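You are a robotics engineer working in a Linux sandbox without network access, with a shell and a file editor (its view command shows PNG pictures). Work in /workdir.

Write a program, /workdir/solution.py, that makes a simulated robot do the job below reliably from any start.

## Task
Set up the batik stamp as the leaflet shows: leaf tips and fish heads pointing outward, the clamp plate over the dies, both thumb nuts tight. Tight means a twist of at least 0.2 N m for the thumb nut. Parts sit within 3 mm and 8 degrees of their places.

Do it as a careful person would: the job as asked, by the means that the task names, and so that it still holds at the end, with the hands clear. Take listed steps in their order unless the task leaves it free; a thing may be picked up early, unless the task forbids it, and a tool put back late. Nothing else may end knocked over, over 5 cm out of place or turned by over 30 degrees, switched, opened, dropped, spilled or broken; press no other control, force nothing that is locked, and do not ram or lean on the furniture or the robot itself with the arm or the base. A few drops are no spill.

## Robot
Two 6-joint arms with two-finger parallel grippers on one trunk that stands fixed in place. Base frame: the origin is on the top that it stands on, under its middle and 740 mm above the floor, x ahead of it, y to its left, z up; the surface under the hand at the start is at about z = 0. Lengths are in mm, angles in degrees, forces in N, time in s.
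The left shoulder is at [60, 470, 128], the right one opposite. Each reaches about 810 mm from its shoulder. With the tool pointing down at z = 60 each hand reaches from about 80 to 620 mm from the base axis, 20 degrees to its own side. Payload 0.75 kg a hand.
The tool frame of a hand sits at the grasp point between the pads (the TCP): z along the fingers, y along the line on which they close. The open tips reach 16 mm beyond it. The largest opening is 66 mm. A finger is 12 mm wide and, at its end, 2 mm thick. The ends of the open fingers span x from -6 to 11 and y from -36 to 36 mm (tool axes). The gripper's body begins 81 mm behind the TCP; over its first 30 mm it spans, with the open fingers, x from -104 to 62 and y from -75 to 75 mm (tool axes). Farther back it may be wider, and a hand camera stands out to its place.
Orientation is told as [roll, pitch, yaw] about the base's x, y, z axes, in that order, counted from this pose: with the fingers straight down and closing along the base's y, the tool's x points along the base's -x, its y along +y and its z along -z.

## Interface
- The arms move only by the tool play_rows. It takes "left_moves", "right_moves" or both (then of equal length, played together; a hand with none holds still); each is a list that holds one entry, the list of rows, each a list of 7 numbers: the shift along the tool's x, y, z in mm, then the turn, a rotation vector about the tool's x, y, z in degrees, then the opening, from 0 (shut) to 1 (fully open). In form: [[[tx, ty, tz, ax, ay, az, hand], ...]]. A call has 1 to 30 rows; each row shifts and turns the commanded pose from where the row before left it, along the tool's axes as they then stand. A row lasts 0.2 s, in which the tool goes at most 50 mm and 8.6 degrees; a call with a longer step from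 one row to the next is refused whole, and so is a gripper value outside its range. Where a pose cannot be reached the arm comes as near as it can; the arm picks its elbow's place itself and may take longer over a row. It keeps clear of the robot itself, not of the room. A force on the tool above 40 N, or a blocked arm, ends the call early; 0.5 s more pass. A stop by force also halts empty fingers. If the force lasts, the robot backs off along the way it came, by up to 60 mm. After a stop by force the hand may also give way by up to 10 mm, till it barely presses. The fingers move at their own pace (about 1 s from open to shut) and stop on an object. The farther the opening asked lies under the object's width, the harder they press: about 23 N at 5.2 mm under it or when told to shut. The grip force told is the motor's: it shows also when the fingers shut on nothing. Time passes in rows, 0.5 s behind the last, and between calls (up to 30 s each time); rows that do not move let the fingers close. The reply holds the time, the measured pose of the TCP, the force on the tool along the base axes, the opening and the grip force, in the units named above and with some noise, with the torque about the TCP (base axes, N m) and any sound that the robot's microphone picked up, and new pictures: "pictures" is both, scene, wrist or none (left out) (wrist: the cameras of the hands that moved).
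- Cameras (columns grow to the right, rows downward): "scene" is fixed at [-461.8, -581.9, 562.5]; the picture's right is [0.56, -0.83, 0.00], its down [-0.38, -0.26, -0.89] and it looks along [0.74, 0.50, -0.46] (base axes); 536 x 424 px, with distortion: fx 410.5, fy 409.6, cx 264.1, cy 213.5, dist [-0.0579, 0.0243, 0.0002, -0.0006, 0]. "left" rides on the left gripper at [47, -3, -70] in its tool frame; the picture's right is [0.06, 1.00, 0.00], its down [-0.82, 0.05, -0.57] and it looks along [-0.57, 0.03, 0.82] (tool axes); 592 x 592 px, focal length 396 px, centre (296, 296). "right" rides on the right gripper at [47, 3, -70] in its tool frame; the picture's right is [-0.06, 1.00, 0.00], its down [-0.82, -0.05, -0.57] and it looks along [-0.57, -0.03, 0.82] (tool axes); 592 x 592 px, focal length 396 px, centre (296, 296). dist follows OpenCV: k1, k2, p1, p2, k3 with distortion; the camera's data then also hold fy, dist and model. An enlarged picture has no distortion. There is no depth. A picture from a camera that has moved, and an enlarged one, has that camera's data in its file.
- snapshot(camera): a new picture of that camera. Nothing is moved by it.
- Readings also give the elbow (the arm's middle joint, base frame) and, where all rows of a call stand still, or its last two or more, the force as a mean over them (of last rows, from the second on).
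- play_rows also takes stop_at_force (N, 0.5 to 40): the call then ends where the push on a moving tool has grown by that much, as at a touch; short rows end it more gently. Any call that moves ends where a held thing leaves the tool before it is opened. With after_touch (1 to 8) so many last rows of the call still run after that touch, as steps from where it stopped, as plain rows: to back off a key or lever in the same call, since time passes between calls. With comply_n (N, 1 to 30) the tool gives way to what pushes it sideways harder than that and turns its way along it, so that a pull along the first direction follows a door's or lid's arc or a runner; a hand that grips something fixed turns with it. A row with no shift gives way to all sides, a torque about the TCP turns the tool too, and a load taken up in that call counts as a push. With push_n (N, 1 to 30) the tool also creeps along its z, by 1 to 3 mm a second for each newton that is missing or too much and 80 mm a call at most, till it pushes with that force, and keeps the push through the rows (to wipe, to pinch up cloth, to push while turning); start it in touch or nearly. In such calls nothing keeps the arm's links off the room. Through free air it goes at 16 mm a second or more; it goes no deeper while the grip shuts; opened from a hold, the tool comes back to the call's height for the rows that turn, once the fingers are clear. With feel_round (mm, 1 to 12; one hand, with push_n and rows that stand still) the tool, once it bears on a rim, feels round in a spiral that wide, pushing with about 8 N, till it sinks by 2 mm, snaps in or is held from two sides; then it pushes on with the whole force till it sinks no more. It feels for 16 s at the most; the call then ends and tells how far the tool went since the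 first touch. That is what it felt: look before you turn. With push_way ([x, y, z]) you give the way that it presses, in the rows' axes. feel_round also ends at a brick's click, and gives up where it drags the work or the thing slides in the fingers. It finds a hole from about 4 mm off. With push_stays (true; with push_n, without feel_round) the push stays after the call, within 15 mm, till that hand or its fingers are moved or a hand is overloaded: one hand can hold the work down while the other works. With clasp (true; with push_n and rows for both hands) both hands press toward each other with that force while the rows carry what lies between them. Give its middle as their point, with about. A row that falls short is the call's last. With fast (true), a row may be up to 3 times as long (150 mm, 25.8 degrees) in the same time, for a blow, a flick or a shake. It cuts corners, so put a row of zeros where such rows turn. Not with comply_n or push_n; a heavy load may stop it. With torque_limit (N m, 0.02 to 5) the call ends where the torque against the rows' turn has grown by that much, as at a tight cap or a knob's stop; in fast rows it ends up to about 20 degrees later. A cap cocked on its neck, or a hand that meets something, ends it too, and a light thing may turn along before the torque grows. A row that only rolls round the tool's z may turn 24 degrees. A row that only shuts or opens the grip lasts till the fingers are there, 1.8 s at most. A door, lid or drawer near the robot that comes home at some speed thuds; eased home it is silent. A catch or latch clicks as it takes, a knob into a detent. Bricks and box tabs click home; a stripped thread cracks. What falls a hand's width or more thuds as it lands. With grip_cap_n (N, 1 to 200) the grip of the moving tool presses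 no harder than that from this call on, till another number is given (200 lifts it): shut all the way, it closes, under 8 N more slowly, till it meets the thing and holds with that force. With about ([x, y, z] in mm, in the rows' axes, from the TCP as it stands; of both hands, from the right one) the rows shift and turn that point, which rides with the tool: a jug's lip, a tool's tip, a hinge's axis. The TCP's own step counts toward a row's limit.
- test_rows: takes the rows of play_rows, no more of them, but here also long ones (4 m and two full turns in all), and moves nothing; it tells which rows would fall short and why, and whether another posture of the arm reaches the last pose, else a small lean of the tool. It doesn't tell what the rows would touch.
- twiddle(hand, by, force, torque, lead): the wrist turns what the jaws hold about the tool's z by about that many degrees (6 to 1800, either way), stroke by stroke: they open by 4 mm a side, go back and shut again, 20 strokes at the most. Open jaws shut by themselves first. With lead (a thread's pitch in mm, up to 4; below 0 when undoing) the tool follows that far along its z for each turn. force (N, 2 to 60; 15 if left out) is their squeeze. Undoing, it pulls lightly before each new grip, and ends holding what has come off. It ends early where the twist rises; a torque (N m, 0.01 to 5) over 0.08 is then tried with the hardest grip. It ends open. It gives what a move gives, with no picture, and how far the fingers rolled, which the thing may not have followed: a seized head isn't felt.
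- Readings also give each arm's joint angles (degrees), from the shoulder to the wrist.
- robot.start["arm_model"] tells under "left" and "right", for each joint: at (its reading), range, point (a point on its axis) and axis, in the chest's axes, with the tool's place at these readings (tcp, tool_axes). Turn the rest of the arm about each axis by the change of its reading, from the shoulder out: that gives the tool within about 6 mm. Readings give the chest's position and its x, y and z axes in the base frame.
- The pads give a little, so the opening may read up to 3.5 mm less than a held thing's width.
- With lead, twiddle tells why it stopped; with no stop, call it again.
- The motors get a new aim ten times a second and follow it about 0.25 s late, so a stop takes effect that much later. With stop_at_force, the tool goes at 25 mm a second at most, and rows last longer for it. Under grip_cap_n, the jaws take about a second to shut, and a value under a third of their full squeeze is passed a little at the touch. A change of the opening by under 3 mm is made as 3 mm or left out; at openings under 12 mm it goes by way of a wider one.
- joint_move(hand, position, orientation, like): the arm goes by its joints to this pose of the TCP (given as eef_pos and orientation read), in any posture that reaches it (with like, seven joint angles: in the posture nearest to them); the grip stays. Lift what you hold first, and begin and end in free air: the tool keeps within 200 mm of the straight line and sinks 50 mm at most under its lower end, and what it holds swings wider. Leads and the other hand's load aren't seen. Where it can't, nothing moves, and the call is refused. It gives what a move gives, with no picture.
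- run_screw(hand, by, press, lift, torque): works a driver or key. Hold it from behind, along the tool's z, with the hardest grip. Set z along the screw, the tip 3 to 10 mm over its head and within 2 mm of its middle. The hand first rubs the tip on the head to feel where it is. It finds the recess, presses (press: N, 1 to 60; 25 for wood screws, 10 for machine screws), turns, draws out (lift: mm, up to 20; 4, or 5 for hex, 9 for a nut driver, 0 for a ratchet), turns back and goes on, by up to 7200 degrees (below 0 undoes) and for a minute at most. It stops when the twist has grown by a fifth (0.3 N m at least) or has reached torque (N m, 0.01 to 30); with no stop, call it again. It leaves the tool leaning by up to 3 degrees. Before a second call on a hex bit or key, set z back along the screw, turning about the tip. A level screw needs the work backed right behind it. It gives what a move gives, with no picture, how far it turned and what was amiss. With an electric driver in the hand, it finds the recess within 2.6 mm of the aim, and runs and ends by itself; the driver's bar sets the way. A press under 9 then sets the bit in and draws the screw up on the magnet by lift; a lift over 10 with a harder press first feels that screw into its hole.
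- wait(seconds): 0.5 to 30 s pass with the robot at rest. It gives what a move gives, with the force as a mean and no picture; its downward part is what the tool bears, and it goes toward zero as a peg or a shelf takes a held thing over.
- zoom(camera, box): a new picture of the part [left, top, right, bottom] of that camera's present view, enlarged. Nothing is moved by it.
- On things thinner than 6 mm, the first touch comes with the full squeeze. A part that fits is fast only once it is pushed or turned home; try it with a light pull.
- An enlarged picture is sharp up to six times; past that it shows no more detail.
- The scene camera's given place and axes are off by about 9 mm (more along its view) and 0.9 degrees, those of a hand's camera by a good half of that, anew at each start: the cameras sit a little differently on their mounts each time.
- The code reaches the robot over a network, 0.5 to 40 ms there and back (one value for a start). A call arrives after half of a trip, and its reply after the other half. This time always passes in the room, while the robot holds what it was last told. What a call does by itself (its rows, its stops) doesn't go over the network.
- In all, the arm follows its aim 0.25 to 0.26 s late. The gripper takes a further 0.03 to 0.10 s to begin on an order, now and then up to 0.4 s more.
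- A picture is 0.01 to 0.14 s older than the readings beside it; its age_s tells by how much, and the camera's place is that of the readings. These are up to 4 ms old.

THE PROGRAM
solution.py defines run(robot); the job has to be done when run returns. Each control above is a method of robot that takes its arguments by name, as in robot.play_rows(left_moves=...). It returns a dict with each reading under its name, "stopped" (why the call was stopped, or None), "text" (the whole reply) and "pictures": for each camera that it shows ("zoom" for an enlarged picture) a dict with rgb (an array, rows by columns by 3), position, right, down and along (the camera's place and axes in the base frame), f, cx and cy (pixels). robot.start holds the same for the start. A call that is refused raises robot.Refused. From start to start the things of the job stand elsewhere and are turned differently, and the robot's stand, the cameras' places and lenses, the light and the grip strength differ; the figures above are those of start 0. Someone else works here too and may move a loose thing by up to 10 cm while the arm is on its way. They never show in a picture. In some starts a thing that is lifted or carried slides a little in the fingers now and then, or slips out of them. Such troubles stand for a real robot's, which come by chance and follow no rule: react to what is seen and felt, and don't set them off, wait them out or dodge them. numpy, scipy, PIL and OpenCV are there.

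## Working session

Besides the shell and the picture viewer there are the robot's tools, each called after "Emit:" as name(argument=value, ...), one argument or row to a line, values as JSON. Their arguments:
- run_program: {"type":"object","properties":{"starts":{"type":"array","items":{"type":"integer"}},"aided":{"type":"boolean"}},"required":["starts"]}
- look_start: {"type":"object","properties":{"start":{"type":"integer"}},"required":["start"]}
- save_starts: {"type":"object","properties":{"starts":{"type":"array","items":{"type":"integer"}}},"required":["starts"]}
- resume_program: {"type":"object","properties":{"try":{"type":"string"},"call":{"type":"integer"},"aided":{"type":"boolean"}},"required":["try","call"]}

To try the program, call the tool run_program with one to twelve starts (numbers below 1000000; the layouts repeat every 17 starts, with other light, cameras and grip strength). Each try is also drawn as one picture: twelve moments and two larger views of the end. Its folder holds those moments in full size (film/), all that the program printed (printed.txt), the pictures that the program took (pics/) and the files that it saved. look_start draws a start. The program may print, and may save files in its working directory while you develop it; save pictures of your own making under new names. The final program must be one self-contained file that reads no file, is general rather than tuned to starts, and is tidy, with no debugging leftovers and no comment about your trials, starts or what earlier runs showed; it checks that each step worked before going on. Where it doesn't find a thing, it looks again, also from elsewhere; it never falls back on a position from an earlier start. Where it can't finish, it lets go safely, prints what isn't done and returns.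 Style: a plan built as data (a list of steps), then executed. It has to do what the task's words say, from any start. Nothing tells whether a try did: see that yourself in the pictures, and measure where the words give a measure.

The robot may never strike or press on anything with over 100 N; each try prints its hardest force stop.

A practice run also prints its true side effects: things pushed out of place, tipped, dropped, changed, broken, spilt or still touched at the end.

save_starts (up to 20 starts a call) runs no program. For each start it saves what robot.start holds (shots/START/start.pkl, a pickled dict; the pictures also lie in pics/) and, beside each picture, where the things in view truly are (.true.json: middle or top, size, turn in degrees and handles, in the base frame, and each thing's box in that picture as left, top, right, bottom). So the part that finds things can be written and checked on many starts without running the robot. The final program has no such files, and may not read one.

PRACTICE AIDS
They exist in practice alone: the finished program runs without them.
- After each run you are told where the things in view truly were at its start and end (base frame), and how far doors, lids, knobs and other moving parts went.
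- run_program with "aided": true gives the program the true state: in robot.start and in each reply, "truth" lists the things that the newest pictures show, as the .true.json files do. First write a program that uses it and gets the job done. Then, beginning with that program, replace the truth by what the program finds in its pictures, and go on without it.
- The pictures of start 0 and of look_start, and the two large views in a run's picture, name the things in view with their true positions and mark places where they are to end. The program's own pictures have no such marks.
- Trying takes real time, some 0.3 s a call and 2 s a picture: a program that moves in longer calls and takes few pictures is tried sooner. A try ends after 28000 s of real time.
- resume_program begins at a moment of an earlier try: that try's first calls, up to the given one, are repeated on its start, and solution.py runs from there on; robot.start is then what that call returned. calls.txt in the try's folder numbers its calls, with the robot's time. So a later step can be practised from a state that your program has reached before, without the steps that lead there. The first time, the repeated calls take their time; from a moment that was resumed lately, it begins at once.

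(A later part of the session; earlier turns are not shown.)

```bash
cd /workdir && cat src/p4_bench.py
```

```text
# ---------------------------------------------------------------- keeping clear

# The hand behind its fingers, as spheres in the tool's frame: x, y, z, radius.
HAND_BODY = np.array([(0, y, -95, 24) for y in (-54, -18, 18, 54)]
                     + [(42, 0, -90, 25), (-35, 0, -122, 36), (-78, 0, -122, 36), (0, 0, -150, 42)])
# The robot refuses aims that bring these spheres round its hand near its own body.
GUARDS = np.array([(x, sign * y, z, radius) for sign in (1, -1) for x, y, z, radius in (
    (14, 52, -34, 17), (-1, 38, -44, 35), (61, 6, -119, 16), (-93, 6, -136, 33), (1, 32, 4, 17),
    (0, 43, -83, 43))])
ROUTE_ROOM, LEAFLET_LEAN, LEAFLET_HEIGHT = 25.0, 0.25, 270.0


def hand_spheres(opening):
    spheres = [(x, sign * (opening + thickness) / 2, z, thickness / 2)
               for z, least, most, thickness in FINGER[0] + np.outer([0, .1, .22, .38, .6, .85],
                                                                     FINGER[1] - FINGER[0])
               for x in (least + thickness / 2, most - thickness / 2) for sign in (1, -1)]
    return np.vstack([spheres, HAND_BODY])


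def prism(pose, top, radius=0.0, half_x=0.0, half_y=0.0):
    """An upright obstacle: a rectangle grown by a radius, from the table up to top."""
    return [*pose[:2, 3], yaw_of(pose), half_x, half_y, radius, pose[2, 3] + top]


def distance_to(prisms, points):
    """From each point to the nearest of the prisms; below zero inside."""
    x, y, yaw, half_x, half_y, radius, top = np.float32(prisms).T
    cosine, sine = np.float32(heading(yaw)).T
    points = np.float32(points)
    dx, dy, above = points[..., :1] - x, points[..., 1:2] - y, points[..., 2:] - top
    beside = np.hypot(np.maximum(np.abs(dx * cosine + dy * sine) - half_x, 0),
                      np.maximum(np.abs(dy * cosine - dx * sine) - half_y, 0)) - radius
    outside = np.hypot(np.maximum(beside, 0), np.maximum(above, 0))
    return (outside + np.minimum(np.maximum(beside, above), 0)).min(-1)


def within_limits(q):
    return ((q > JOINT_LOW) & (q < JOINT_HIGH)).all(-1)


def through(postures):
    """A finely divided path through these postures."""
    legs = [np.linspace(a, b, 2 + int(np.abs((b - a) * [1, 1, 1, 0.5, 0.5, 0.3]).max() / 1.5))[1:]
            for a, b in zip(postures, postures[1:]) if np.abs(b - a).max() > 0.01]
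    return np.vstack([postures[0], *legs, postures[-1]])


class Bench:
    """What is known to stand on the table, and the ways between it."""

    def __init__(self, arms):
        self.block, self.rest = None, None
        self.loose, self.fitted = [], []
        self.bare = np.zeros(map_points(0).shape[:2], bool)
        self.open_ground = np.full(self.bare.shape, 1000, np.float32)
        self.fixtures = [prism(shift(), 45, 52), prism(shift(), 112, 35)]
        self.fixtures += [prism(shift(-x), top, 24, 14) for x, top in ((15, 190), (40, 260), (65, 340))]
        self.fixtures += [prism(shift(*arm.shoulder[:2]), top, radius)
                          for arm in arms for top, radius in ((22, 106), (82, 77), (170, 52))]
        self.body = np.array([(*arm.shoulder[:2] + [x, 0], 50, radius)
                              for arm in arms for x, radius in ((16, 100), (-14, 107))]
                             + [(0, 0, z, 52) for z in (10, 40)]
                             + [(-7, 0, z, 22) for z in range(60, 140, 15)]
                             + [(-46, 0, z, 18) for z in range(190, 330, 20)])

    def map_ground(self, views):
        """Takes every large stretch ahead that no view has shown as bare table for a tall obstacle."""
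        points = map_points(0)
        for view in views:
            self.bare |= view.votes("table", points) > 0.5
        unseen = ~self.bare & (points[..., 0] > 250) & (distance_to(self.prisms(), points) > 25)
        disc = cv2.getStructuringElement(cv2.MORPH_ELLIPSE, (9, 9))
        tall = cv2.morphologyEx(np.uint8(unseen), cv2.MORPH_OPEN, disc)
        self.open_ground = MAP_STEP * (cv2.distanceTransform(1 - tall, cv2.DIST_L2, 5)
                                       - cv2.distanceTransform(tall, cv2.DIST_L2, 5))

    def to_tall(self, points):
        """How far points are from the ground that tall obstacles take up."""
        return sample(self.open_ground, (points[..., :2] - MAP_CORNER) / MAP_STEP)

    def notice(self, view):
        """Brings the list of loose parts up to date with a view."""
        self.loose = [part for part in self.loose if part.kind == "plate" or view.votes(
            "table", apply(part.pose, np.c_[oval(9, count=8), np.full(8, 8)])[None]).mean() < 0.8]
        seen = [part for part in find_round(view)
                if distance_to(self.prisms(parts=[]), part.pose[:3, 3]) > 4]
        self.loose = [old for old in self.loose if all(old.gap(new.pose) > 24 for new in seen)] + seen
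        return seen

    def notice_plate(self, views, near=None):
        """Looks for the loose plate on its rest or the table and, once the dies are in, on those."""
        matches = [match for view in views if (match := find_outline(view, "plate", REST_HEIGHT))]
        poses = [match.pose for match in sorted(matches, key=lambda match: -np.trace(match.information))]
        guesses = [] if near is None else [near]
        if len(self.fitted) == len(sum(PEGS.values(), [])):
            height, swing = grid([DISC_TOP + 14, DISC_TOP + 25], [0, -7, 7])
            guesses += list(self.block @ shift(z=height) @ turn("x", swing))
        for view, guess in product(views, guesses):
            if not poses and (pose := fit_plate(view, guess)) is not None:
                poses.append(pose)
        if not poses:
            return []
        self.loose = [part for part in self.loose if part.kind != "plate"] + [Part("plate", poses[0])]
        if self.rest is None:
            self.rest = upright(*poses[0][:2, 3], 0, yaw_of(poses[0]))
        return self.loose[-1:]

    def prisms(self, parts=None, block=True):
        prisms = list(self.fixtures)
        if block and self.block is not None:
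            prisms += [prism(self.block, 48, 0, 83, 120), prism(self.block, 12, 0, 14, 146),
                       prism(self.block, DISC_TOP, 79), prism(self.block, DISC_TOP, 0, 16, 116)]
            prisms += [prism(self.block @ peg, PEG_TOP - DISC_TOP, 8) for peg in sum(PEGS.values(), [])]
            prisms += [prism(self.block @ stud, STUD_TOP - stud[2, 3], 4) for stud in STUDS]
        for part in self.loose + self.fitted if parts is None else parts:
            radius, height = SIZES[part.kind]
            prisms.append(prism(part.pose, height, radius - 2 * (part.kind in BODY_TINTS)))
            if part.kind == "plate":
                prisms.append(prism(part.pose, height, 0, 16, 116))
        if self.rest is not None:
            prisms.append(prism(self.rest, REST_HEIGHT, 0, 55, 65))
        return prisms

    def room(self, arm, postures, spheres, prisms):
        """For each posture, the least gap between the arm and what stands on the table."""
        elbow, wrist, _ = arm.chain(postures)
        forearm = [(1 - share) * wrist[:, :3, 3] + share * elbow[:, :3, 3] for share in (0, 0.2, 0.4)]
        points = np.concatenate([apply(arm.pose(postures), spheres[:, :3]), np.stack(forearm, 1)], 1)
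        heights = points[..., 2]
        leaflet = np.maximum(self.to_tall(points) + LEAFLET_LEAN * heights, heights - LEAFLET_HEIGHT)
        gaps = np.minimum(distance_to(prisms, points), leaflet)
        guards = apply(arm.chain(postures - sag(postures))[-1], GUARDS[:, :3])
        to_body = norm(guards[:, :, None] - self.body[:, :3], axis=-1) - self.body[:, 3] - GUARDS[:, 3:]
        return np.minimum((gaps - np.r_[spheres[:, 3], 42, 42, 42]).min(1), to_body.min((1, 2)))

    def around(self, part):
        """What the fingers have to keep clear of when they take this part."""
        return self.prisms([other for other in self.loose + self.fitted if other is not part])

    def around_places(self):
        """What the fingers have to keep clear of when they put a part in its place."""
        return self.prisms([part for part in self.loose + self.fitted if part.kind != "plate"], block=False)

    def admits(self, arm, pose, opening, prisms):
        posture = arm.solve(pose[None])
        return within_limits(posture)[0] and self.room(arm, posture, hand_spheres(opening), prisms)[0] > -2

    def free_spots(self, part, toward):
        """Clear spots of the table, beginning with those on the way from the part to a pose."""
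        points = np.c_[(*grid(np.arange(40, 500, 20), np.arange(-400, 401, 20), [0]),)]
        points = points[(distance_to(self.around(part), points) > 45) & (self.to_tall(points[None])[0] > 70)]
        way = sum(norm(points[:, :2] - end[:2, 3], axis=1) ** 2 for end in (part.pose, toward))
        return shift(*points[np.argsort(way)].T)

    def route(self, arm, goal):
        """The shortest of some simple ways to a posture that keeps clear of everything."""
        spheres = np.vstack([hand_spheres(arm.jaws), arm.load])
        prisms = self.prisms() + [prism(shift(), 0, 3000)]
        ends = np.array([arm.q, goal])
        places, end_room = arm.pose(ends)[:, :3, 3], self.room(arm, ends, spheres, prisms)

        def stops(q):
            raised = arm.solve(shift(z=np.array([40, 80, 130, 200])) @ arm.pose(q))
            leaning = q - np.outer([9, 18, 30], SHOULDER)
            return [q, *(stop for stop in [*raised, *leaning] if within_limits(stop))]

        ways = []
        for a, b in product(stops(arm.q), stops(goal)):
            for between in ([], [np.r_[b[0], a[1:5], b[5]]], [np.r_[a[0], b[1:5], a[5]]]):
                way = np.array([arm.q, a, *between, b, goal])
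                ways.append((norm(np.diff(way, axis=0) * [1, 1, 1, 0.5, 1, 0.2], axis=1).sum(), way))
        best, best_path = -np.inf, None
        for _, way in sorted(ways, key=lambda each: each[0]):
            path = through(way)
            away = norm(arm.pose(path)[:, None, :3, 3] - places, axis=-1)
            needed = np.minimum(ROUTE_ROOM, (end_room - 3 + 0.25 * away).min(1))
            spare = (self.room(arm, path, spheres, prisms) - needed).min()
            if spare > best:
                best, best_path = spare, path
            if best >= 0:
                break
        if best < -12:
            raise Trouble(f"the {arm.side} arm finds no clear way")
        return best_path


# ---------------------------------------------------------------- choosing grips

WIDTHS = {"nut": 25.0, "plate": 32.0, **{kind: 34.0 for kind in MOTIFS}}
JAW_PLAY, APPROACH, EAR_GRIP = 16.0, 45.0, 91.0
TILTS = [0, -10, 10, -20, 20, -30, 30]


def grips(kind, tilts):
    """Poses of the tool in the frame of a part that it holds."""
    if kind == "plate":
        yaw, tilt = grid([0, 180], tilts)
        spot, pad = turn("z", yaw) @ upright(0, -EAR_GRIP, 2.5, 90), shift(2.5, 0, 10.5)
    elif kind == "nut":
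        yaw, tilt = grid(np.arange(15, 360, 30), tilts)
        spot, pad = upright(0, 0, 9, yaw) @ shift(0.2 * np.maximum(tilt, 0)), shift(0, 0, 11)
    else:
        yaw, tilt = grid(np.arange(0, 360, 15), tilts)
        spot, pad = upright(0, 0, 14, yaw), shift(2.5, 0, 10)
    return spot @ turn("y", 180 + tilt) @ inv(pad)


def strain(arm, poses):
    """How awkward the arm is at these poses; infinite where it can't reach, or the hand lies too flat."""
    q = arm.solve(poses)
    spare = np.minimum(q - JOINT_LOW, JOINT_HIGH - q)
    total = (np.maximum(0, [15, 15, 30, 15, 15, 35] - spare) ** 2).sum(-1) / 100
    steep = (lean_of(poses) > 138) & (np.abs(poses[..., 2, 1]) < 0.4)
    return np.where((spare > [3, 3, 3, 3, 3, 10]).all(-1) & steep, total, np.inf)


@dataclass
class Move:
    """One arm takes a part with a grip and brings it to a goal."""
    cost: float
    arm: Arm
    grip: np.ndarray
    goal: np.ndarray


def plan_move(bench, arms, part, goals, options):
    """The easiest way to take the part, with one of the grips in options, to one of the goals; or None."""
    def cost(arm, poses, over, opening, prisms):
        costs = strain(arm, poses) + strain(arm, over)
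        able = np.isfinite(costs)
        if able.any():
            room = np.minimum(*[bench.room(arm, arm.solve(each[able]), hand_spheres(opening), prisms)
                                for each in (poses, over)])
            costs[able] += np.where(room > 1, np.maximum(0, 18 - room) ** 2 / 12, np.inf)
        return costs

    moves, width, picks = [], WIDTHS[part.kind], part.pose @ options
    for arm in arms:
        at_pick = cost(arm, picks, picks @ shift(z=-APPROACH), width + JAW_PLAY, bench.around(part))
        able = options[np.isfinite(at_pick)]
        for goal in goals if len(able) else []:
            prisms = bench.around_places() if goal[2, 3] > PLATE_SEAT - 10 else bench.around(part)
            for turned in goal @ turn("z", np.arange(0, 360, SYMMETRY[part.kind])):
                drops = turned @ able
                costs = (at_pick[np.isfinite(at_pick)] + 0.25 * (180 - lean_of(drops))
                         + cost(arm, drops, shift(z=30) @ drops, width + 4, prisms))
                moves.append(Move(costs.min(), arm, able[np.argmin(costs)], turned))
    return min((move for move in moves if np.isfinite(move.cost)), key=lambda move: move.cost, default=None)


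def plan_relay(bench, arms, part, goals, options):
    """A move to a free spot of the table from which a goal can be reached, or None."""
    def relays():
        for spot in bench.free_spots(part, goals[0]):
            onward = plan_move(bench, arms, Part(part.kind, spot), goals, options)
            there = onward and plan_move(bench, arms, part, [spot], grips(part.kind, TILTS))
            if there:
                yield onward.cost + there.cost, there

    return min(islice(relays(), 12), key=lambda relay: relay[0], default=(0, None))[1]


def plan_rescue(bench, arms, part):
    """A move that sets a fallen part down on the table, as near to upright as can be; or None."""
    lean, height = lean_of(part.pose), SIZES[part.kind][1]
    yaw, tilt = grid(np.arange(0, 360, 15), np.arange(-180, 180, 10))
    options = upright(0, 0, height / 2, yaw) @ turn("y", 180 + tilt) @ shift(-2.5, 0, -11)
    for left in np.maximum(0, lean - np.array([72, 60, 48])):
        low = apply(turn("y", left), part.corners())[:, 2].min()
        lying = turn("z", np.arange(0, 360, 45)) @ shift(z=-low) @ turn("y", left)
        for spot in bench.free_spots(part, part.pose)[:200:8]:
            move = plan_move(bench, arms, part, spot @ lying, options)
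            if move:
                return move
    return None
```

```bash
cd /workdir && cat src/p2_vision.py
```

```text
# ---------------------------------------------------------------- shapes of the parts

DISC_TOP, PEG_TOP, PLATE_SEAT, STUD_TOP = 66.0, 77.0, 70.0, 85.0
DIE_HEIGHT, PLATE_THICKNESS, NUT_HEIGHT, REST_HEIGHT = 27.0, 5.0, 14.0, 12.0
PEG_ANGLES = {"flower": [0], "leaf": [0, 120, 240], "fish": [60, 180, 300]}
PEGS = {kind: [turn("z", angle) @ shift(52.0 * (kind != "flower"), 0, DISC_TOP) for angle in angles]
        for kind, angles in PEG_ANGLES.items()}
STUDS = [shift(0, y, PLATE_SEAT + PLATE_THICKNESS) for y in (-100, 100)]

# Weights on the logarithms of red, green and blue; each is high on the inner side of an edge.
# Shiny metal may be lighter or darker: any change of colour counts there.
BRIGHT, WARM, ORANGE, YELLOW, SHINY = np.array([[1 / 3] * 3, [1, 0, -1], [1, -1, 0], [0, 1, -1], [0] * 3])
BODY_TINTS = {"flower": [1, -0.5, -0.5], "leaf": [-0.5, 1, -0.5], "fish": [-0.5, -0.5, 1],
              "star": [0.5, 0.5, -1]}


# Logarithms of red and of blue over green, less those of the table.
HUES = {"table": (0, 0), "grey": (0.22, 0.03), "stain": (0.5, 0.03), "plate": (0.36, -0.2),
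        "block": (0.67, -0.37), "flower": (1.1, 0), "leaf": (-0.45, -0.5), "fish": (-0.2, 0.5),
        "yellow": (0.43, -0.9)}


class Rim:
    """A closed outline, swept upward through a profile of (inset, height) pairs."""

    def __init__(self, corners, profile, tint, spacing=2.0, side=0):
        corners = np.asarray(corners, float)
        runs = np.roll(corners, -1, 0) - corners
        along = np.r_[0, np.cumsum(norm(runs, axis=1))]
        count = int(along[-1] / spacing)
        marks = (np.arange(count) + 0.5) * along[-1] / count
        index = np.searchsorted(along, marks) - 1
        ways = runs[index] / norm(runs[index], axis=1, keepdims=True)
        self.corners = corners
        self.points = corners[index] + ways * (marks - along[index])[:, None]
        self.normals = ways[:, ::-1] * [1, -1]
        self.profile, self.tint, self.side = np.array(profile, float), np.array(tint), side

    def seen_from(self, eye):
        """Points of the silhouette, with outward normals and tints; side 1 is the near side."""
        ahead = ((eye[:2] - self.points) * self.normals).sum(1)
        insets, heights = self.profile.T
        level = np.argmin((ahead[:, None] + insets) / np.maximum(eye[2] - heights, 1), 1)
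        points = np.c_[self.points - self.normals * insets[level, None], heights[level]]
        rows = np.c_[points, self.normals, np.zeros(len(points)), np.tile(self.tint, (len(points), 1))]
        return rows[ahead * self.side >= 0]


def oval(a, b=None, middle=(0, 0), count=72):
    return heading(np.arange(count) * 360 / count) * [a, b or a] + middle


def rectangle(x, y):
    return np.array([[x, y], [-x, y], [-x, -y], [x, -y]], float)


def moved(pose, corners):
    return corners @ pose[:2, :2].T + pose[:2, 3]


def disc_with_ears():
    half = np.vstack([79 * heading(np.linspace(-78.3, 78.3, 48)),
                      [10, 110] + 6 * heading(np.linspace(0, 90, 6)),
                      [-10, 110] + 6 * heading(np.linspace(90, 180, 6))])
    return np.vstack([half, -half])


def mirrored(line):
    return np.vstack([line, (np.array(line) * [1, -1])[::-1]])


def closed(corners):
    return np.vstack([corners, corners[:1]])


# Middle lines of the copper strips; tips and heads point along x.
MOTIFS = {
    "flower": [closed(moved(turn("z", a), oval(5.3, 4, (9, 0), 24))) for a in range(0, 360, 90)]
    + [closed(oval(0.65, middle=12 * heading(a), count=8)) for a in range(45, 360, 90)]
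    + [closed(oval(1.45, count=12))],
    "leaf": [mirrored([[14.5, 0], [8.8, 4.1], [4.2, 7.2], [1.5, 8.2], [-1, 8.5], [-3, 8.1],
                       [-5, 7], [-6.5, 5.5], [-8.5, 0]]), np.array([[-14.5, 0], [8, 0]]),
             mirrored([[-1, 5], [-6, 0]]), mirrored([[2.6, 3.6], [-1.2, 0]])],
    "fish": [closed(oval(10.1, 6.7, (4, 0), 24)), mirrored([[-6, 0], [-13, 6.5], [-11, 0]]),
             mirrored([[6, 5.8], [4, 0]]), mirrored([[0, 5], [-2, 0]])],
}


def motif_picture(kind):
    """The copper of a die, at 20 pixels to the mm about the pixel (400, 400)."""
    picture = np.zeros((801, 801), np.uint8)
    cv2.polylines(picture, [np.int32(np.round(line * 20 + 400)) for line in MOTIFS[kind]], False, 1, 30)
    return picture


def die_shape(kind):
    body = Rim(oval(20), [(0, 0), (0, 4.1), (3, 21.5), (4.5, 24.1)], BODY_TINTS[kind], 1.745)
    return [body, Rim(oval(15.5), [(0, 24.1)], BRIGHT - 0.5 * body.tint, 1.352, side=1)]


def motif_shape(kind):
    outlines = cv2.findContours(motif_picture(kind), cv2.RETR_EXTERNAL, cv2.CHAIN_APPROX_NONE)[0]
    return [Rim((outline[::-18, 0] - 400) / 20, [(0, 24.1), (0, DIE_HEIGHT)], WARM, 1.2)
            for outline in outlines]


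def block_shape():
    rims = [Rim(disc_with_ears(), [(0, 48), (0, DISC_TOP)], ORANGE, 3.0),
            Rim(disc_with_ears(), [(0, DISC_TOP)], BRIGHT, 3.0, side=1),
            Rim(rectangle(83, 120), [(0, 0), (0, 48)], WARM, 8.0)]
    for peg in sum(PEGS.values(), []):
        corners = moved(peg, rectangle(6, 6))
        rims.append(Rim(corners, [(0, DISC_TOP), (0, 74.8), (1.5, PEG_TOP)], YELLOW, 3.0))
    for stud in STUDS:
        rims.append(Rim(moved(stud, oval(8)), [(0, DISC_TOP), (0, PLATE_SEAT)], -ORANGE, 2.8))
    return rims


def plate_shape(side):
    """side -1 takes only the near halves of the holes, which still show with dies in them."""
    top = [(0, PLATE_THICKNESS)]
    rims = [Rim(disc_with_ears(), [(0, 0), *top], WARM, 3.0, side)]
    rims += [Rim(moved(peg, oval(18))[::-1], top, BRIGHT, 3.0, side) for peg in sum(PEGS.values(), [])]
    rims += [Rim(moved(stud, oval(3.5))[::-1], top, BRIGHT, 1.2, side) for stud in STUDS]
    return rims + [Rim(disc_with_ears(), top, BRIGHT, 3.0, side=1)]


def nut_shape():
    outline = oval(13, count=12)
    return [Rim(outline, [(5, 0), (0, 3), (0, NUT_HEIGHT)], YELLOW, 1.68),
            Rim(outline, [(0, NUT_HEIGHT)], SHINY, 1.68, side=1),
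            Rim(oval(3.3)[::-1], [(0, NUT_HEIGHT)], SHINY, 0.86)]


SHAPES = {"block": block_shape(), "plate": plate_shape(0), "nut": nut_shape(),
          **{kind: die_shape(kind) for kind in BODY_TINTS}}
SEATED_PLATE = plate_shape(-1)
MOTIF_SHAPES = {kind: motif_shape(kind) for kind in MOTIFS}

# Cross sections at both ends of a finger: z, least and greatest x, thickness.
FINGER = np.array([(16, -2.5, 7.5, 2), (-55, -15, 26, 24)])


# ---------------------------------------------------------------- seeing

def camera_pose(picture):
    pose = shift(*picture["position"])
    axes = np.transpose([picture["right"], picture["down"], picture["along"]])
    pose[:3, :3] = Rotation.from_matrix(axes).as_matrix()
    return pose


def sample(image, pixels):
    """The image at an array of (column, row) pairs with two leading axes."""
    return cv2.remap(image, np.float32(pixels), None, cv2.INTER_LINEAR, borderMode=cv2.BORDER_CONSTANT)


@dataclass
class Match:
    """A shape laid over a picture: its pose, how well that is known, how much of it was found."""
    pose: np.ndarray
    information: np.ndarray
    found: int
    share: float


class View:
    """The newest picture from a hand's camera."""

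    def __init__(self, arm):
        picture = arm.reply["pictures"][arm.side]
        self.arm, self.opening = arm, arm.opening
        self.q = arm.unchain(camera_pose(picture) @ inv(arm.lens))
        self.rgb = np.float32(picture["rgb"])
        self.logs = np.log(cv2.GaussianBlur(self.rgb, (0, 0), 0.8) + 6)
        self.focal = picture["f"]
        self.middle = np.array([picture["cx"], picture["cy"]]) - 0.5
        self.clear = np.zeros(self.rgb.shape[:2], np.uint8)
        self.clear[4:-4, 4:-4] = 255
        for sign in (1, -1):
            corners = [(x, sign * (self.opening / 2 + out), z) for z, *span, thickness in FINGER
                       for x in span for out in (0, thickness)]
            self.hide(apply(arm.pose(), corners), 8)

    def camera(self):
        return self.arm.pose(self.q) @ self.arm.mount()

    def project(self, points):
        """Pixels of points that are given in the camera's frame."""
        return points[..., :2] / np.maximum(points[..., 2:], 1) * self.focal + self.middle

    def pixels(self, points):
        return self.project(apply(inv(self.camera()), points))

    def scale(self, point):
        """Pixels to the mm at a point."""
        return self.focal / max(apply(inv(self.camera()), [point])[0, 2], 20)

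    def on_plane(self, pixel, height):
        camera = self.camera()
        ray = camera[:3, :3] @ np.r_[(pixel - self.middle) / self.focal, 1]
        return camera[:3, 3] + ray * (height - camera[2, 3]) / min(ray[2], -1e-3)

    def hide(self, points, margin=2):
        """Leaves out of account the part of the picture that these points span."""
        hull = cv2.convexHull(np.int32(self.pixels(points)))
        cv2.fillConvexPoly(self.clear, hull, 0)
        cv2.polylines(self.clear, [hull], True, 0, 2 * margin)

    def shows(self, pixels):
        return sample(self.clear, pixels) == 255

    def hues(self):
        return self.logs[..., ::2] - self.logs[..., 1:2]

    @cached_property
    def colours(self):
        """For each pixel, the number of the nearest entry of HUES."""
        hues = self.hues() - self.arm.table_hue
        return np.argmin([((hues - np.float32(hue)) ** 2).sum(-1) for hue in HUES.values()], 0)

    def mask(self, colour):
        return (self.colours == list(HUES).index(colour)) & (self.clear > 0)

    def votes(self, colour, points):
        """1 where the points show this colour, -1 where they show another, 0 where hidden."""
        ballot = np.float32(self.clear > 0) * (2 * np.float32(self.mask(colour)) - 1)
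        return sample(ballot, self.pixels(points))

    def edges(self, pixels, normals, tints, reach):
        """How far along each normal the tint falls off, and whether it does so at all."""
        offsets = np.arange(-reach - 3, reach + 4)
        lines = pixels[:, None] + normals[:, None] * offsets[:, None]
        across = normals[:, None, ::-1] * [1, -1]
        colours = sum(sample(self.rgb, lines + k * across) for k in (-1, 0, 1)) / 3
        windows = np.lib.stride_tricks.sliding_window_view(np.log(colours + 6), 7, 1)
        change, clear = windows @ np.array([1, 1, 1, 0, -1, -1, -1]) / 3, self.shows(lines)
        falls = np.where(tints.any(1)[:, None], np.einsum("nmc,nc->nm", change, tints),
                         0.6 * norm(change, axis=2)) * (clear[:, :-6] & clear[:, 6:])
        best = np.argmax(falls * (1 - 0.5 * (offsets[3:-3] / (reach + 1)) ** 2), 1)
        each = np.arange(len(best))
        window = colours[each[:, None], best[:, None] + np.arange(7)]
        outside = window[:, -2:].mean(1)
        contrast = window[:, :2].mean(1) - outside
        covered = np.einsum("nmc,nc->n", window[:, 1:-1] - outside[:, None], contrast)
        covered = covered / ((contrast ** 2).sum(1) + 1e-6) - 2.5
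        return best - reach + covered, (falls[each, best] > 0.12) & (np.abs(covered) < 2)

    def fit(self, shape, guess, doubt, reaches):
        """Moves the shape from the guess onto the picture's edges.

        doubt is how far the guess may be off, in mm and degrees along the shape's axes; reaches
        are the widths of the search in pixels, round by round."""
        to_camera, prior = inv(self.camera()), np.diag(1 / np.square(doubt))
        pose, information = guess, np.zeros((6, 6))
        for reach in reaches:
            place = to_camera @ pose
            rows = np.vstack([rim.seen_from(inv(place)[:3, 3]) for rim in shape if reach < 8 or rim.tint.any()])
            rows = rows[self.shows(self.project(apply(place, rows[:, :3]))[None])[0]]
            if len(rows) < 12:
                return Match(pose, information, 0, 0.0)
            points, tangents = rows[:, :3], np.cross(rows[:, 3:6], [0, 0, 1])
            pixels = self.project(apply(place, points))
            normals = (self.project(apply(place, points + 0.1 * tangents)) - pixels)[:, ::-1] * [1, -1]
            normals /= norm(normals, axis=1, keepdims=True) + 1e-9
            offsets, found = self.edges(pixels, normals, rows[:, 6:], reach)
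            targets = (pixels * normals).sum(1) + offsets
            for scale in np.maximum(0.6, np.array([0.6, 0.3, 0.15]) * reach):
                place = to_camera @ pose
                seen = apply(place, points)
                misses = targets - (self.project(seen) * normals).sum(1)
                slopes = np.c_[normals, -(normals * seen[:, :2]).sum(1) / seen[:, 2]]
                slopes = slopes * self.focal / seen[:, 2:] @ place[:3, :3]
                slopes = np.c_[slopes, np.radians(np.cross(points, slopes))]
                weights = found / (1 + (misses / scale) ** 2) / scale ** 2
                information = slopes.T @ (slopes * weights[:, None])
                pull = slopes.T @ (weights * misses) - prior @ to_step(inv(guess) @ pose)
                pose = pose @ to_pose(np.linalg.solve(information + prior, pull))
        good = found & (np.abs(misses) < 1.2)
        return Match(pose, information, int(good.sum()), good.mean())
```

```bash
cd /workdir && cat src/p3_find.py; cat src/tail_dev.py
```

```text
# ---------------------------------------------------------------- finding things

MAP_STEP, MAP_CORNER = 5.0, np.array([-300.0, -800.0])
SIZES = {"nut": (13, NUT_HEIGHT), "plate": (79, PLATE_THICKNESS),
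         **{kind: (20, DIE_HEIGHT) for kind in BODY_TINTS}}
SYMMETRY = {"nut": 30, "plate": 180, "flower": 90, "leaf": 360, "fish": 360, "star": 72}


@dataclass(eq=False)
class Part:
    kind: str
    pose: np.ndarray

    def corners(self):
        """Points that span the part, in its own frame."""
        outline = SHAPES[self.kind][0].points[::5]
        return np.vstack([np.c_[outline, np.full(len(outline), z)] for z in (0, SIZES[self.kind][1])])

    def middle(self):
        return apply(self.pose, [(0, 0, SIZES[self.kind][1] / 2)])[0]

    def gap(self, pose):
        return norm(self.pose[:2, 3] - pose[:2, 3])


def aligned(kind, pose, model):
    """Of the poses in which the part looks the same, the one nearest to the model."""
    spin = yaw_of(inv(model) @ pose)
    return pose @ turn("z", wrap(spin, SYMMETRY[kind]) - spin)


def map_points(height):
    """The points of a level grid over the table, as rows of equal y."""
    x, y = np.meshgrid(np.arange(240), np.arange(320))
    return np.dstack([MAP_CORNER[0] + MAP_STEP * x, MAP_CORNER[1] + MAP_STEP * y, height + 0 * x])


def table_hue(views):
    """The hue that most of the ground near the robot has in these views."""
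    x, y = grid(np.arange(100, 450, 10), np.arange(-450, 450, 10))
    hues = []
    for view in views:
        pixels = view.pixels(np.c_[x, y, 0 * x][None])
        hues.append(sample(view.hues(), pixels)[view.shows(pixels)])
    hues = np.vstack(hues)
    cells, counts = np.unique(np.round(hues / 0.04), axis=0, return_counts=True)
    return np.median(hues[norm(hues - 0.04 * cells[np.argmax(counts)], axis=1) < 0.07], 0)


def find_outline(view, kind, base):
    """Looks all over the view for the block or the plate, with its underside at the height base."""
    rims = SHAPES[kind][:8 if kind == "plate" else 1]
    votes = view.votes(kind, map_points(base + rims[0].profile[-1, 1]))
    half, best, guess = 28, -np.inf, None
    for yaw in range(-90, 90, 6):
        outlines = [np.int32(16 * (moved(turn("z", yaw), rim.corners) / MAP_STEP + half)) for rim in rims]
        stencil = np.zeros((2 * half + 1,) * 2, np.float32)
        cv2.polylines(stencil, outlines[:1], True, -1, 7, shift=4)
        cv2.fillPoly(stencil, outlines[:1], 1, shift=4)
        cv2.fillPoly(stencil, outlines[1:], 0, shift=4)
        _, score, _, corner = cv2.minMaxLoc(cv2.matchTemplate(votes, stencil, cv2.TM_CCORR))
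        if score > best:
            best, guess = score, upright(*(MAP_CORNER + MAP_STEP * (np.array(corner) + half)), base, yaw)
    match = view.fit(SHAPES[kind], guess, [15] * 3 + [4] * 3, [25, 12, 6, 3, 2])
    return match if match.found > 120 and match.share > 0.55 else None


def blobs(view, colour):
    """Middle and radius, in pixels, of each patch of a colour."""
    mask = cv2.morphologyEx(np.uint8(view.mask(colour)), cv2.MORPH_CLOSE, np.ones((3, 3)))
    outlines = cv2.findContours(mask, cv2.RETR_EXTERNAL, cv2.CHAIN_APPROX_SIMPLE)[0]
    return [cv2.minEnclosingCircle(outline) for outline in outlines if cv2.contourArea(outline) > 40]


def turn_to_motif(view, kind, pose):
    """The die's pose, turned so that its copper strips lie over those in the picture."""
    x, y = grid(*[np.arange(-14.5, 15, 0.5)] * 2)
    x, y = x[np.hypot(x, y) < 14.8], y[np.hypot(x, y) < 14.8]
    stencil = np.float32(motif_picture(kind)[np.int32(400 + 20 * y), np.int32(400 + 20 * x)])
    copper = np.minimum(view.logs @ np.float32(ORANGE), view.logs @ np.float32(YELLOW))
    poses = pose @ turn("z", np.arange(-SYMMETRY[kind] / 2, SYMMETRY[kind] / 2, 2))
    seen = sample(copper, view.pixels(apply(poses, np.c_[x, y, 0 * x + DIE_HEIGHT - 0.5])))
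    return poses[np.argmax(seen @ (stencil - stencil.mean()) / (seen.std(1) + 1e-6))]


def fit_round(view, kind, guess, doubt):
    """The pose of a die or a nut that lies near the guess, or None.

    doubt is how far the guess may be off: sideways, in height and in lean."""
    aside, up, lean = doubt
    shape, scale = SHAPES[kind], view.scale(guess[:3, 3])
    reaches = np.int32(np.ceil(np.r_[np.array([1, 0.55, 0.28]) * max(aside, up) * scale, 2, 2]))
    match = view.fit(shape, guess, [aside, aside, up / 4, lean / 4, lean / 4, 0.01], reaches)
    doubt = [aside, aside, up, lean, lean, 5]
    if kind == "nut":
        match = max((view.fit(shape, match.pose @ turn("z", yaw), doubt, reaches[2:])
                     for yaw in (-10, 0, 10)), key=lambda match: np.trace(match.information))
    elif kind in MOTIFS and match.found > 20:
        pose = turn_to_motif(view, kind, match.pose)
        match = view.fit(shape + MOTIF_SHAPES[kind], pose, doubt, reaches[1:])
    return aligned(kind, match.pose, guess) if match.found > 42 and match.share > 0.45 else None


def fit_plate(view, guess):
    """The pose of the plate if it lies near the guess, or None."""
    shape = SEATED_PLATE if abs(guess[2, 3] - PLATE_SEAT - 5) < 17 else SHAPES["plate"]
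    match = view.fit(shape, guess, [4] * 6, [25, 12, 6, 3, 2])
    note("plate fit", match.found, match.share)
    return match.pose if match.found > 45 and match.share > 0.42 else None


def fit_part(view, kind, guess):
    return fit_plate(view, guess) if kind == "plate" else fit_round(view, kind, guess, (4, 4, 4))


def sits(view, kind, place, higher=0.0):
    """Whether a near view shows the part in its place, or at most so much higher."""
    guess = shift(z=higher / 2) @ place
    pose = fit_part(view, kind, guess) if view.scale(place[:3, 3]) > 1.6 else None
    if pose is None:
        return False
    off = to_step(inv(guess) @ pose)
    turned = norm(off[3:5] if kind == "nut" else off[3:])
    note("sits", kind, off)
    return norm(off[:2]) < 2.5 and abs(off[2]) < 2.2 + higher / 2 and turned < (1.5 if kind == "plate" else 4)


def colour_of(kind):
    return kind if kind in HUES else "yellow"


def find_round(view):
    """The dies and nuts that stand on the table."""
    parts = []
    for kind in [*BODY_TINTS, "nut"]:
        radius, height = SIZES[kind]
        for pixel, size in blobs(view, colour_of(kind)):
            point = view.on_plane(np.array(pixel), height / 3)
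            if view.scale(point) < 0.8 or not 0.7 < size / view.scale(point) / radius < 1.45:
                continue
            pose = fit_round(view, kind, upright(*point[:2]), (7, 0.3, 0.3))
            if pose is None or any(part.gap(pose) < 20 for part in parts):
                continue
            around = view.votes("table", apply(pose, np.c_[oval(radius + 14), np.zeros(72)])[None])
            if (around > 0).sum() > 0.4 * (around != 0).sum():
                parts.append(Part(kind, pose))
    return parts


def skin(kind):
    """Patches of a die's or nut's surface about its middle: places, normals times areas, and
    whether each has the body's colour."""
    foot, head, low, high = (13, 13, -5, 7) if kind == "nut" else (20.3, 16.7, -13.5, 9.5)
    angle, share = grid(np.arange(0, 360, 12), np.arange(0.1, 1, 0.2))
    way, flat = heading(angle), 0 * share
    places = [np.c_[way * (foot + share * (head - foot))[:, None], low + share * (high - low)],
              np.c_[way * foot * np.sqrt(share)[:, None], flat + low],
              np.c_[way * head * np.sqrt(share)[:, None], flat + high]]
    areas = [np.c_[way * (high - low), flat + foot - head] * (foot + head),
             np.c_[0 * way, flat - foot ** 2], np.c_[0 * way, flat + head ** 2]]
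    coloured = np.repeat([True, True, kind == "nut"], len(share))
    return np.vstack(places), np.vstack(areas) * np.pi / len(share), coloured


def find_fallen(views, kind, allowed):
    """A die or nut that lies any way up, at a point that is allowed; or None.

    It is the pose in which the part's skin covers most of its colour in all the views."""
    colour, (places, areas, coloured) = colour_of(kind), skin(kind)

    def cover(poses):
        gained, shown = np.zeros((2, len(views), len(poses)))
        for number, view in enumerate(views):
            sight = apply(inv(poses), [view.camera()[:3, 3]])[:, 0]
            facing = np.maximum(sight / norm(sight, axis=1, keepdims=True) @ areas.T, 0)
            votes = view.votes(colour, apply(poses, places))
            gained[number] = (facing * np.where(coloured, votes, np.minimum(-votes, 0))).sum(1)
            shown[number] = (facing * np.abs(votes) * coloured).sum(1)
        return gained, shown

    seeds = np.array([view.on_plane(np.array(pixel), height) for view in views
                      for pixel, _ in blobs(view, colour) for height in range(10, 115, 7)]).reshape(-1, 3)
    seeds = seeds[allowed(seeds)] if len(seeds) else seeds
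    if not len(seeds):
        return None
    chance = np.random.default_rng(0)
    seeds = seeds[np.argsort(-cover(shift(*seeds.T) @ FINGERS_DOWN)[0].sum(0))[:6]]
    poses = shift(*np.repeat(seeds, 100, 0).T) @ to_pose(chance.normal(0, [5] * 3 + [120] * 3, (100 * len(seeds), 6)))
    for spread in np.geomspace(1, 0.08, 12):
        best = poses[np.argsort(-cover(poses)[0].sum(0))[:int(50 * spread)]]
        steps = chance.normal(0, spread * np.array([4, 4, 4, 20, 20, 0]), (400, 6))
        poses = np.vstack([best, best[np.arange(400) % len(best)] @ to_pose(steps)])
    gained, shown = (each[:, 0] for each in cover(poses[:1]))
    note("fallen", kind, poses[0, :3, 3], lean_of(poses[0]), gained, shown)
    if (gained > 0.3 * SIZES[kind][0] ** 2).sum() < 2 or gained.sum() < 0.45 * shown.sum():
        return None
    lying = upright(*poses[0, :3, 3], bearing(poses[0, :2, 2])) @ turn("y", lean_of(poses[0]))
    return Part(kind, lying @ shift(z=-SIZES[kind][1] / 2))


def calibrate(arms, sightings, block):
    """Fits the arms' errors, and gives the block's pose, so that all sightings of it agree.

    A sighting is a view, the block's pose in that camera, and how well that is known."""
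    noise = np.diag([0.1] * 3 + [0.04] * 3) ** 2
    groups = []
    for arm in arms:
        views, poses, information = zip(*[each for each in sightings if each[0].arm is arm])
        weights = np.linalg.cholesky(inv(4 * inv(np.array(information) + 1e-6 * np.eye(6)) + noise))
        groups.append((arm, np.array([view.q for view in views]), inv(np.array(poses)), weights))

    def misses(values):
        rows = [values[3:]]
        for (arm, postures, seen, weights), errors in zip(groups, np.split(values[3:], len(arms))):
            arm.errors = errors * ERROR_SIZE
            expected = inv(arm.pose(postures) @ arm.mount()) @ upright(*values[:2], 0, values[2])
            rows.append((to_step(seen @ expected)[:, None] @ weights).ravel())
        return np.concatenate(rows)

    first = np.r_[block[:2, 3], yaw_of(block), np.zeros(len(arms) * len(ERROR_SIZE))]
    values = least_squares(misses, least_squares(misses, first).x, loss="soft_l1", f_scale=2).x
    misses(values)
    return upright(*values[:2], 0, values[2])


import pickle, time, traceback
np.set_printoptions(precision=2, suppress=True, linewidth=200)
LOG, NOTES, SNAPS, JOBS = [], [], {}, []
RESUME = None
INJECT = {}
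def snapshot():
    j = JOBS[0]; b = j.bench
    return dict(block=b.block, rest=b.rest, ground=b.open_ground, bare=b.bare.copy(), last=j.last_seen, loose=[(p.kind, p.pose) for p in b.loose],
                fitted=[(p.kind, p.pose) for p in b.fitted], step=len([n for n in NOTES if ' STEP ' in n]) + FIRST[0],
                arms={a.side: (a.errors, getattr(a, 'table_hue', None)) for a in j.arms},
                aims={a.side: (a.aim, a.jaws) for a in j.arms})
FIRST = [0]
def note(*a):
    if a[0] == 'STEP': SNAPS[len(LOG) - 1] = snapshot()
    line = '%d ' % (len(LOG) - 1) + ' '.join(('%.2f' % x) if isinstance(x, (float, np.floating)) else str(x) for x in a)
    NOTES.append(line)
class Spy:
    def __init__(s, robot, start):
        s.robot, s.start, s.Refused = robot, start, robot.Refused
    def __getattr__(s, name):
        def f(**kw):
            j = JOBS[0]; key = next((k for k in kw if k.endswith('_moves')), None); drop = False
            if j.held is not None and j.holder.opening > 15 and j.holder.jaws == 0 and len(kw[key][0]) > 2 and INJECT.get(j.held.kind):
                kind = j.held.kind; left, chance = INJECT[kind]
                if left and DICE.random() < chance * (0.35 if len(kw[key][0]) == 11 else 1):
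                    INJECT[kind] = (left - 1, chance); drop = True
                    rows = kw[key][0]; k = DICE.integers(0, max(1, len(rows) - 2))
                    kw[key] = [[r[:6] + [(WIDTHS[kind] + 12) / 66 if i >= k else 0.0] for i, r in enumerate(rows)]]
                    note('TROUBLE inject', kind, k, len(rows), j.holder.pose()[:3, 3])
            if 'torque_limit' in kw and INJECT.get('stroke') and INJECT['stroke'][0] and DICE.random() < INJECT['stroke'][1]:
                INJECT['stroke'] = (INJECT['stroke'][0] - 1, INJECT['stroke'][1]); raise Trouble('injected stroke trouble')
            try:
                r = getattr(s.robot, name)(**kw)
                if drop:
                    LOG.append((name, kw, r)); kw = {key: [[[0.0] * 7]]}; r = s.robot.play_rows(**kw)
            except s.Refused as e:
                LOG.append((name, kw, 'refused ' + str(e))); raise
            LOG.append((name, kw, r))
            if r.get('stopped'): note('STOP', name, r['stopped'])
            if r.get('sound'): note('SOUND', r['sound'])
            return r
        return f
_init = Job.__init__
def _keep(s, robot):
    _init(s, robot); JOBS.append(s)
    if RESUME:
        S = pickle.load(open('/workdir/runs/%s/snaps.pkl' % RESUME[0], 'rb'))[RESUME[1]]
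        b = s.bench
        b.block, b.rest, b.open_ground = S['block'], S['rest'], S['ground']
        b.bare, s.last_seen = S['bare'], S['last']
        b.loose, b.fitted = [Part(*p) for p in S['loose']], [Part(*p) for p in S['fitted']]
        for a in s.arms:
            (a.errors, a.table_hue), (a.aim, a.jaws) = S['arms'][a.side], S['aims'][a.side]
            a.take_reading(robot.robot.start)
        FIRST[0] = S['step']; del PLAN[:S['step']]
Job.__init__ = _keep
_run = run
def run(robot):
    global DICE
    DICE = np.random.default_rng(int(abs(robot.start['pictures']['left']['rgb'].sum())) + int(time.time()) // 600)
    if RESUME:
        LOG.extend(pickle.load(open('/workdir/runs/%s/log.pkl' % RESUME[0], 'rb'))[:RESUME[1] + 1])
        for i, (n, k, r) in enumerate(LOG[1:], 1):
            if not isinstance(r, str): LOG[i] = (n, k, {**r, 'pictures': {}})
    else:
        LOG.append(('start', {}, robot.start))
    try:
        _run(Spy(robot, LOG[0][2]))
    except Exception:
        note(traceback.format_exc()); print(traceback.format_exc().strip().split("\n")[-1])
    finally:
        pickle.dump(LOG, open('log.pkl', 'wb'))
        pickle.dump(snapshot(), open('state.pkl', 'wb')); pickle.dump(SNAPS, open('snaps.pkl', 'wb'))
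        open('notes.txt', 'w').write('\n'.join(NOTES) + '\n')
        print('calls', len(LOG), 'cpu', round(time.process_time()))
```

```bash
cd /workdir && ls runs | tail -20; ls runs/033_start37; cat dev/tr.py dev/tt.py dev/ev.py dev/h.py
```

```text
026_start30
027_start22
027_start23
027_start27
027_start28
027_start30
027_start34
027_start35
027_start36
028_start34
029_start27
030_start35
031_start35
032_start22
033_start37
033_start38
033_start39
033_start40
033_start41
033_start42
calls.txt
film
film.png
log.pkl
notes.txt
pics
printed.txt
snaps.pkl
solution.py
state.pkl
from h import *
def loadrun(path):
    path=path if path.startswith('/') else '/workdir/runs/'+path
    L=pickle.load(open(path+'/log.pkl','rb'));S=pickle.load(open(path+'/state.pkl','rb'))
    rb=Fake(L[0][2]);arms={s:Arm(rb,s) for s in('left','right')}
    for s,A in arms.items(): A.errors,A.table_hue=S['arms'][s]
    return L,arms,S
def view_at(L,arms,i):
    r=L[i][2];s=[s for s in arms if s in r['pictures']][0];arms[s].take_reading(r);return View(arms[s])
if __name__=='__main__':
    L,arms,S=loadrun(sys.argv[1]);a=int(sys.argv[2]);b=int(sys.argv[3]) if len(sys.argv)>3 else len(L)
    for i in range(a,min(b,len(L))):
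        n,k,r=L[i]
        s=k.get('hand') or ('left' if 'left_moves' in k else 'right')
        if isinstance(r,str): print(i,r,np.array(k[s+'_moves'][0])[:3]);continue
        A=arms[s];A.take_reading(r)
        print(i,n[:5],s[0],len(k.get(s+'_moves',[[]])[0]),'t%.0f'%r['clock'],np.round(A.pose()[:3,3],1),np.round(A.q,1),'o',A.opening,'F',A.force,'P' if r.get('pictures') else '',r['stopped'] or '',r.get('sound',''))
def draw_edges(v,shape,pose,scale=2,reach=2,mask=True):
    im=draw(v,[],scale,mask)
    place=inv(v.camera())@pose
    rows=np.vstack([r.seen_from(inv(place)[:3,3]) for r in shape])
    px=v.project(apply(place,rows[:,:3]));tg=np.cross(rows[:,3:6],[0,0,1])
    n=(v.project(apply(place,rows[:,:3]+.1*tg))-px)[:,::-1]*[1,-1];n/=norm(n,axis=1,keepdims=True)+1e-9
    off,ok=v.edges(px,n,rows[:,6:],reach)
    for p,o,k in zip(px,off,ok):
        if abs(p).max()<3000: cv2.circle(im,tuple(np.int32(np.round((p+.5)*scale-.5))),2,(0,255,0) if k and abs(o)<1.2 else (255,255,0) if k else (255,0,0),-1)
    return im
import sys,pickle
L=pickle.load(open('/workdir/runs/%s/log.pkl'%sys.argv[1],'rb'));name=sys.argv[2];a=int(sys.argv[3]);b=int(sys.argv[4]) if len(sys.argv)>4 else len(L)
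old=None
for i in range(a,min(b,len(L))):
    r=L[i][2]
    if isinstance(r,str): continue
    now=[(*map(int,t['centre']),int(t['yaw']),t['tilt']) for t in r.get('truth',[]) if name in t['name']]
    if old is None: old=[]
    new=[t for t in now if t not in old]
    if new: print(i,new,end='; ')
    old=now+old[:8]
print()
import sys,pickle,glob,numpy as np,re
for path in sorted(sum([glob.glob('/workdir/runs/%s*'%a) for a in sys.argv[1:]],[])):
    try: L=pickle.load(open(path+'/log.pkl','rb'))
    except Exception: continue
    out=[]
    N=open(path+'/notes.txt').read().split('\n');prev=''
    for l in N:
        m=re.match(r'(\d+) hold (\w+) \S+ \[([^\]]*)\]',l)
        if m:
            v=np.array(m.group(3).split(),float)
            if np.abs(v).max()>2 and 'STEP' not in prev: out.append('%s %s %s'%(m.group(1),m.group(2),v.round(1)))
        if 'SOUND' in l or 'SHORT' in l or 'TROUBLE' in l: out.append(l[:110])
        prev=l
    known={}
    for i,(n,k,r) in enumerate(L):
        if isinstance(r,str): continue
        for t in r.get('truth',[]):
            c=np.array(t['centre'])
            if c[2]<16:
                K=known.setdefault(t['name'],[])
                if not any(np.linalg.norm(c-o)<6 for o in K):
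                    if i>60: out.append('%d new %s %s'%(i,t['name'],c))
                    K.append(c)
    n={k:len(v) for k,v in known.items()}
    exp={'flower die':1,'leaf die':3,'fish die':3,'star die':2,'thumb nut':2,'clamp plate':1,'plate rest':1}
    print(path[14:],{k:v for k,v in n.items() if v!=exp.get(k)},out)
import pickle,sys,time,os,numpy as np,cv2
from PIL import Image
_src=''.join(open('/workdir/src/'+f).read() for f in sorted(os.listdir('/workdir/src')) if f.startswith('p') and f.endswith('.py'))
open('/tmp/lib_all.py','w').write(_src)
sys.path.insert(0,'/tmp')
from lib_all import *
import lib_all as LIB
np.set_printoptions(precision=2,suppress=True,linewidth=200)
class Fake:
    class Refused(Exception):pass
    def __init__(s,start): s.start=start
def load(path):
    L=pickle.load(open(path+'/log.pkl','rb'))
    rb=Fake(L[0][2]);arms={s:Arm(rb,s) for s in('left','right')}
    views=[]
    for i,(n,k,r) in enumerate(L):
        if i==0 or isinstance(r,str): continue
        for s in arms:
            if s in r.get('pictures',{}):
                arms[s].take_reading(r);v=View(arms[s]);v.tag=k.get('tag');v.truth=r.get('truth',[]);v.i=i;views.append(v)
    return L,arms,views
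def truths(L):
    out=[]
    for n,k,r in L:
        if isinstance(r,str):continue
        for t in r.get('truth',[]):
            if not any(o['name']==t['name'] and o['centre']==t['centre'] for o in out): out.append(t)
    return out
def tpose(t):
    c=t['centre'];z=t['foot_top_z'][0]
    if t['name']=='stamp block': z=0
    return upright(c[0],c[1],z,t['yaw']+90)
def draw(v,items,scale=2,mask=False,base=None):
    im=np.uint8(v.rgb) if base is None else base
    if mask: im=im.copy();im[v.clear==0]=im[v.clear==0]//2+[60,0,60]
    im=cv2.resize(im,None,fx=scale,fy=scale,interpolation=cv2.INTER_CUBIC).copy()
    for shape,pose,c in items:
        place=inv(v.camera())@pose
        rows=np.vstack([r.seen_from(inv(place)[:3,3]) for r in shape])
        for u,w in v.project(apply(place,rows[:,:3])):
            if abs(u)<5000 and abs(w)<5000: cv2.circle(im,(int(round((u+.5)*scale-.5)),int(round((w+.5)*scale-.5))),1,c,-1)
    return im
def crop(im,v,p,half,scale=2):
    u,w=((v.pixels(np.array([p]))[0]+.5)*scale).astype(int);h=half*scale
    im=cv2.copyMakeBorder(im,h,h,h,h,cv2.BORDER_CONSTANT)
    u=np.clip(u,0,592*scale);w=np.clip(w,0,592*scale)
    return im[w:w+2*h,u:u+2*h]
def tile(ims,cols,out):
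    h=max(i.shape[0] for i in ims);w=max(i.shape[1] for i in ims);rows=(len(ims)+cols-1)//cols
    M=np.zeros((h*rows,w*cols,3),np.uint8)
    for k,i in enumerate(ims): M[(k//cols)*h:(k//cols)*h+i.shape[0],(k%cols)*w:(k%cols)*w+i.shape[1]]=i
    Image.fromarray(M).save(out)
STARTS=[21,22,23,25,28,30,32,33]
def loadcal(st):
    L,arms,views=load('/workdir/runs/013_start%d'%st)
    Bf,E=pickle.load(open('/workdir/dev/cal.pkl','rb'))[st]
    for s in arms: arms[s].errors=E[s]
    T=truths(L);B=tpose([t for t in T if t['name']=='stamp block'][0])
    K={'flower die':'flower','leaf die':'leaf','fish die':'fish','star die':'star','thumb nut':'nut','clamp plate':'plate','stamp block':'block'}
    things=[(K[t['name']],Bf@inv(B)@tpose(t)) for t in T if t['name'] in K]
    return arms,views,Bf,things
```

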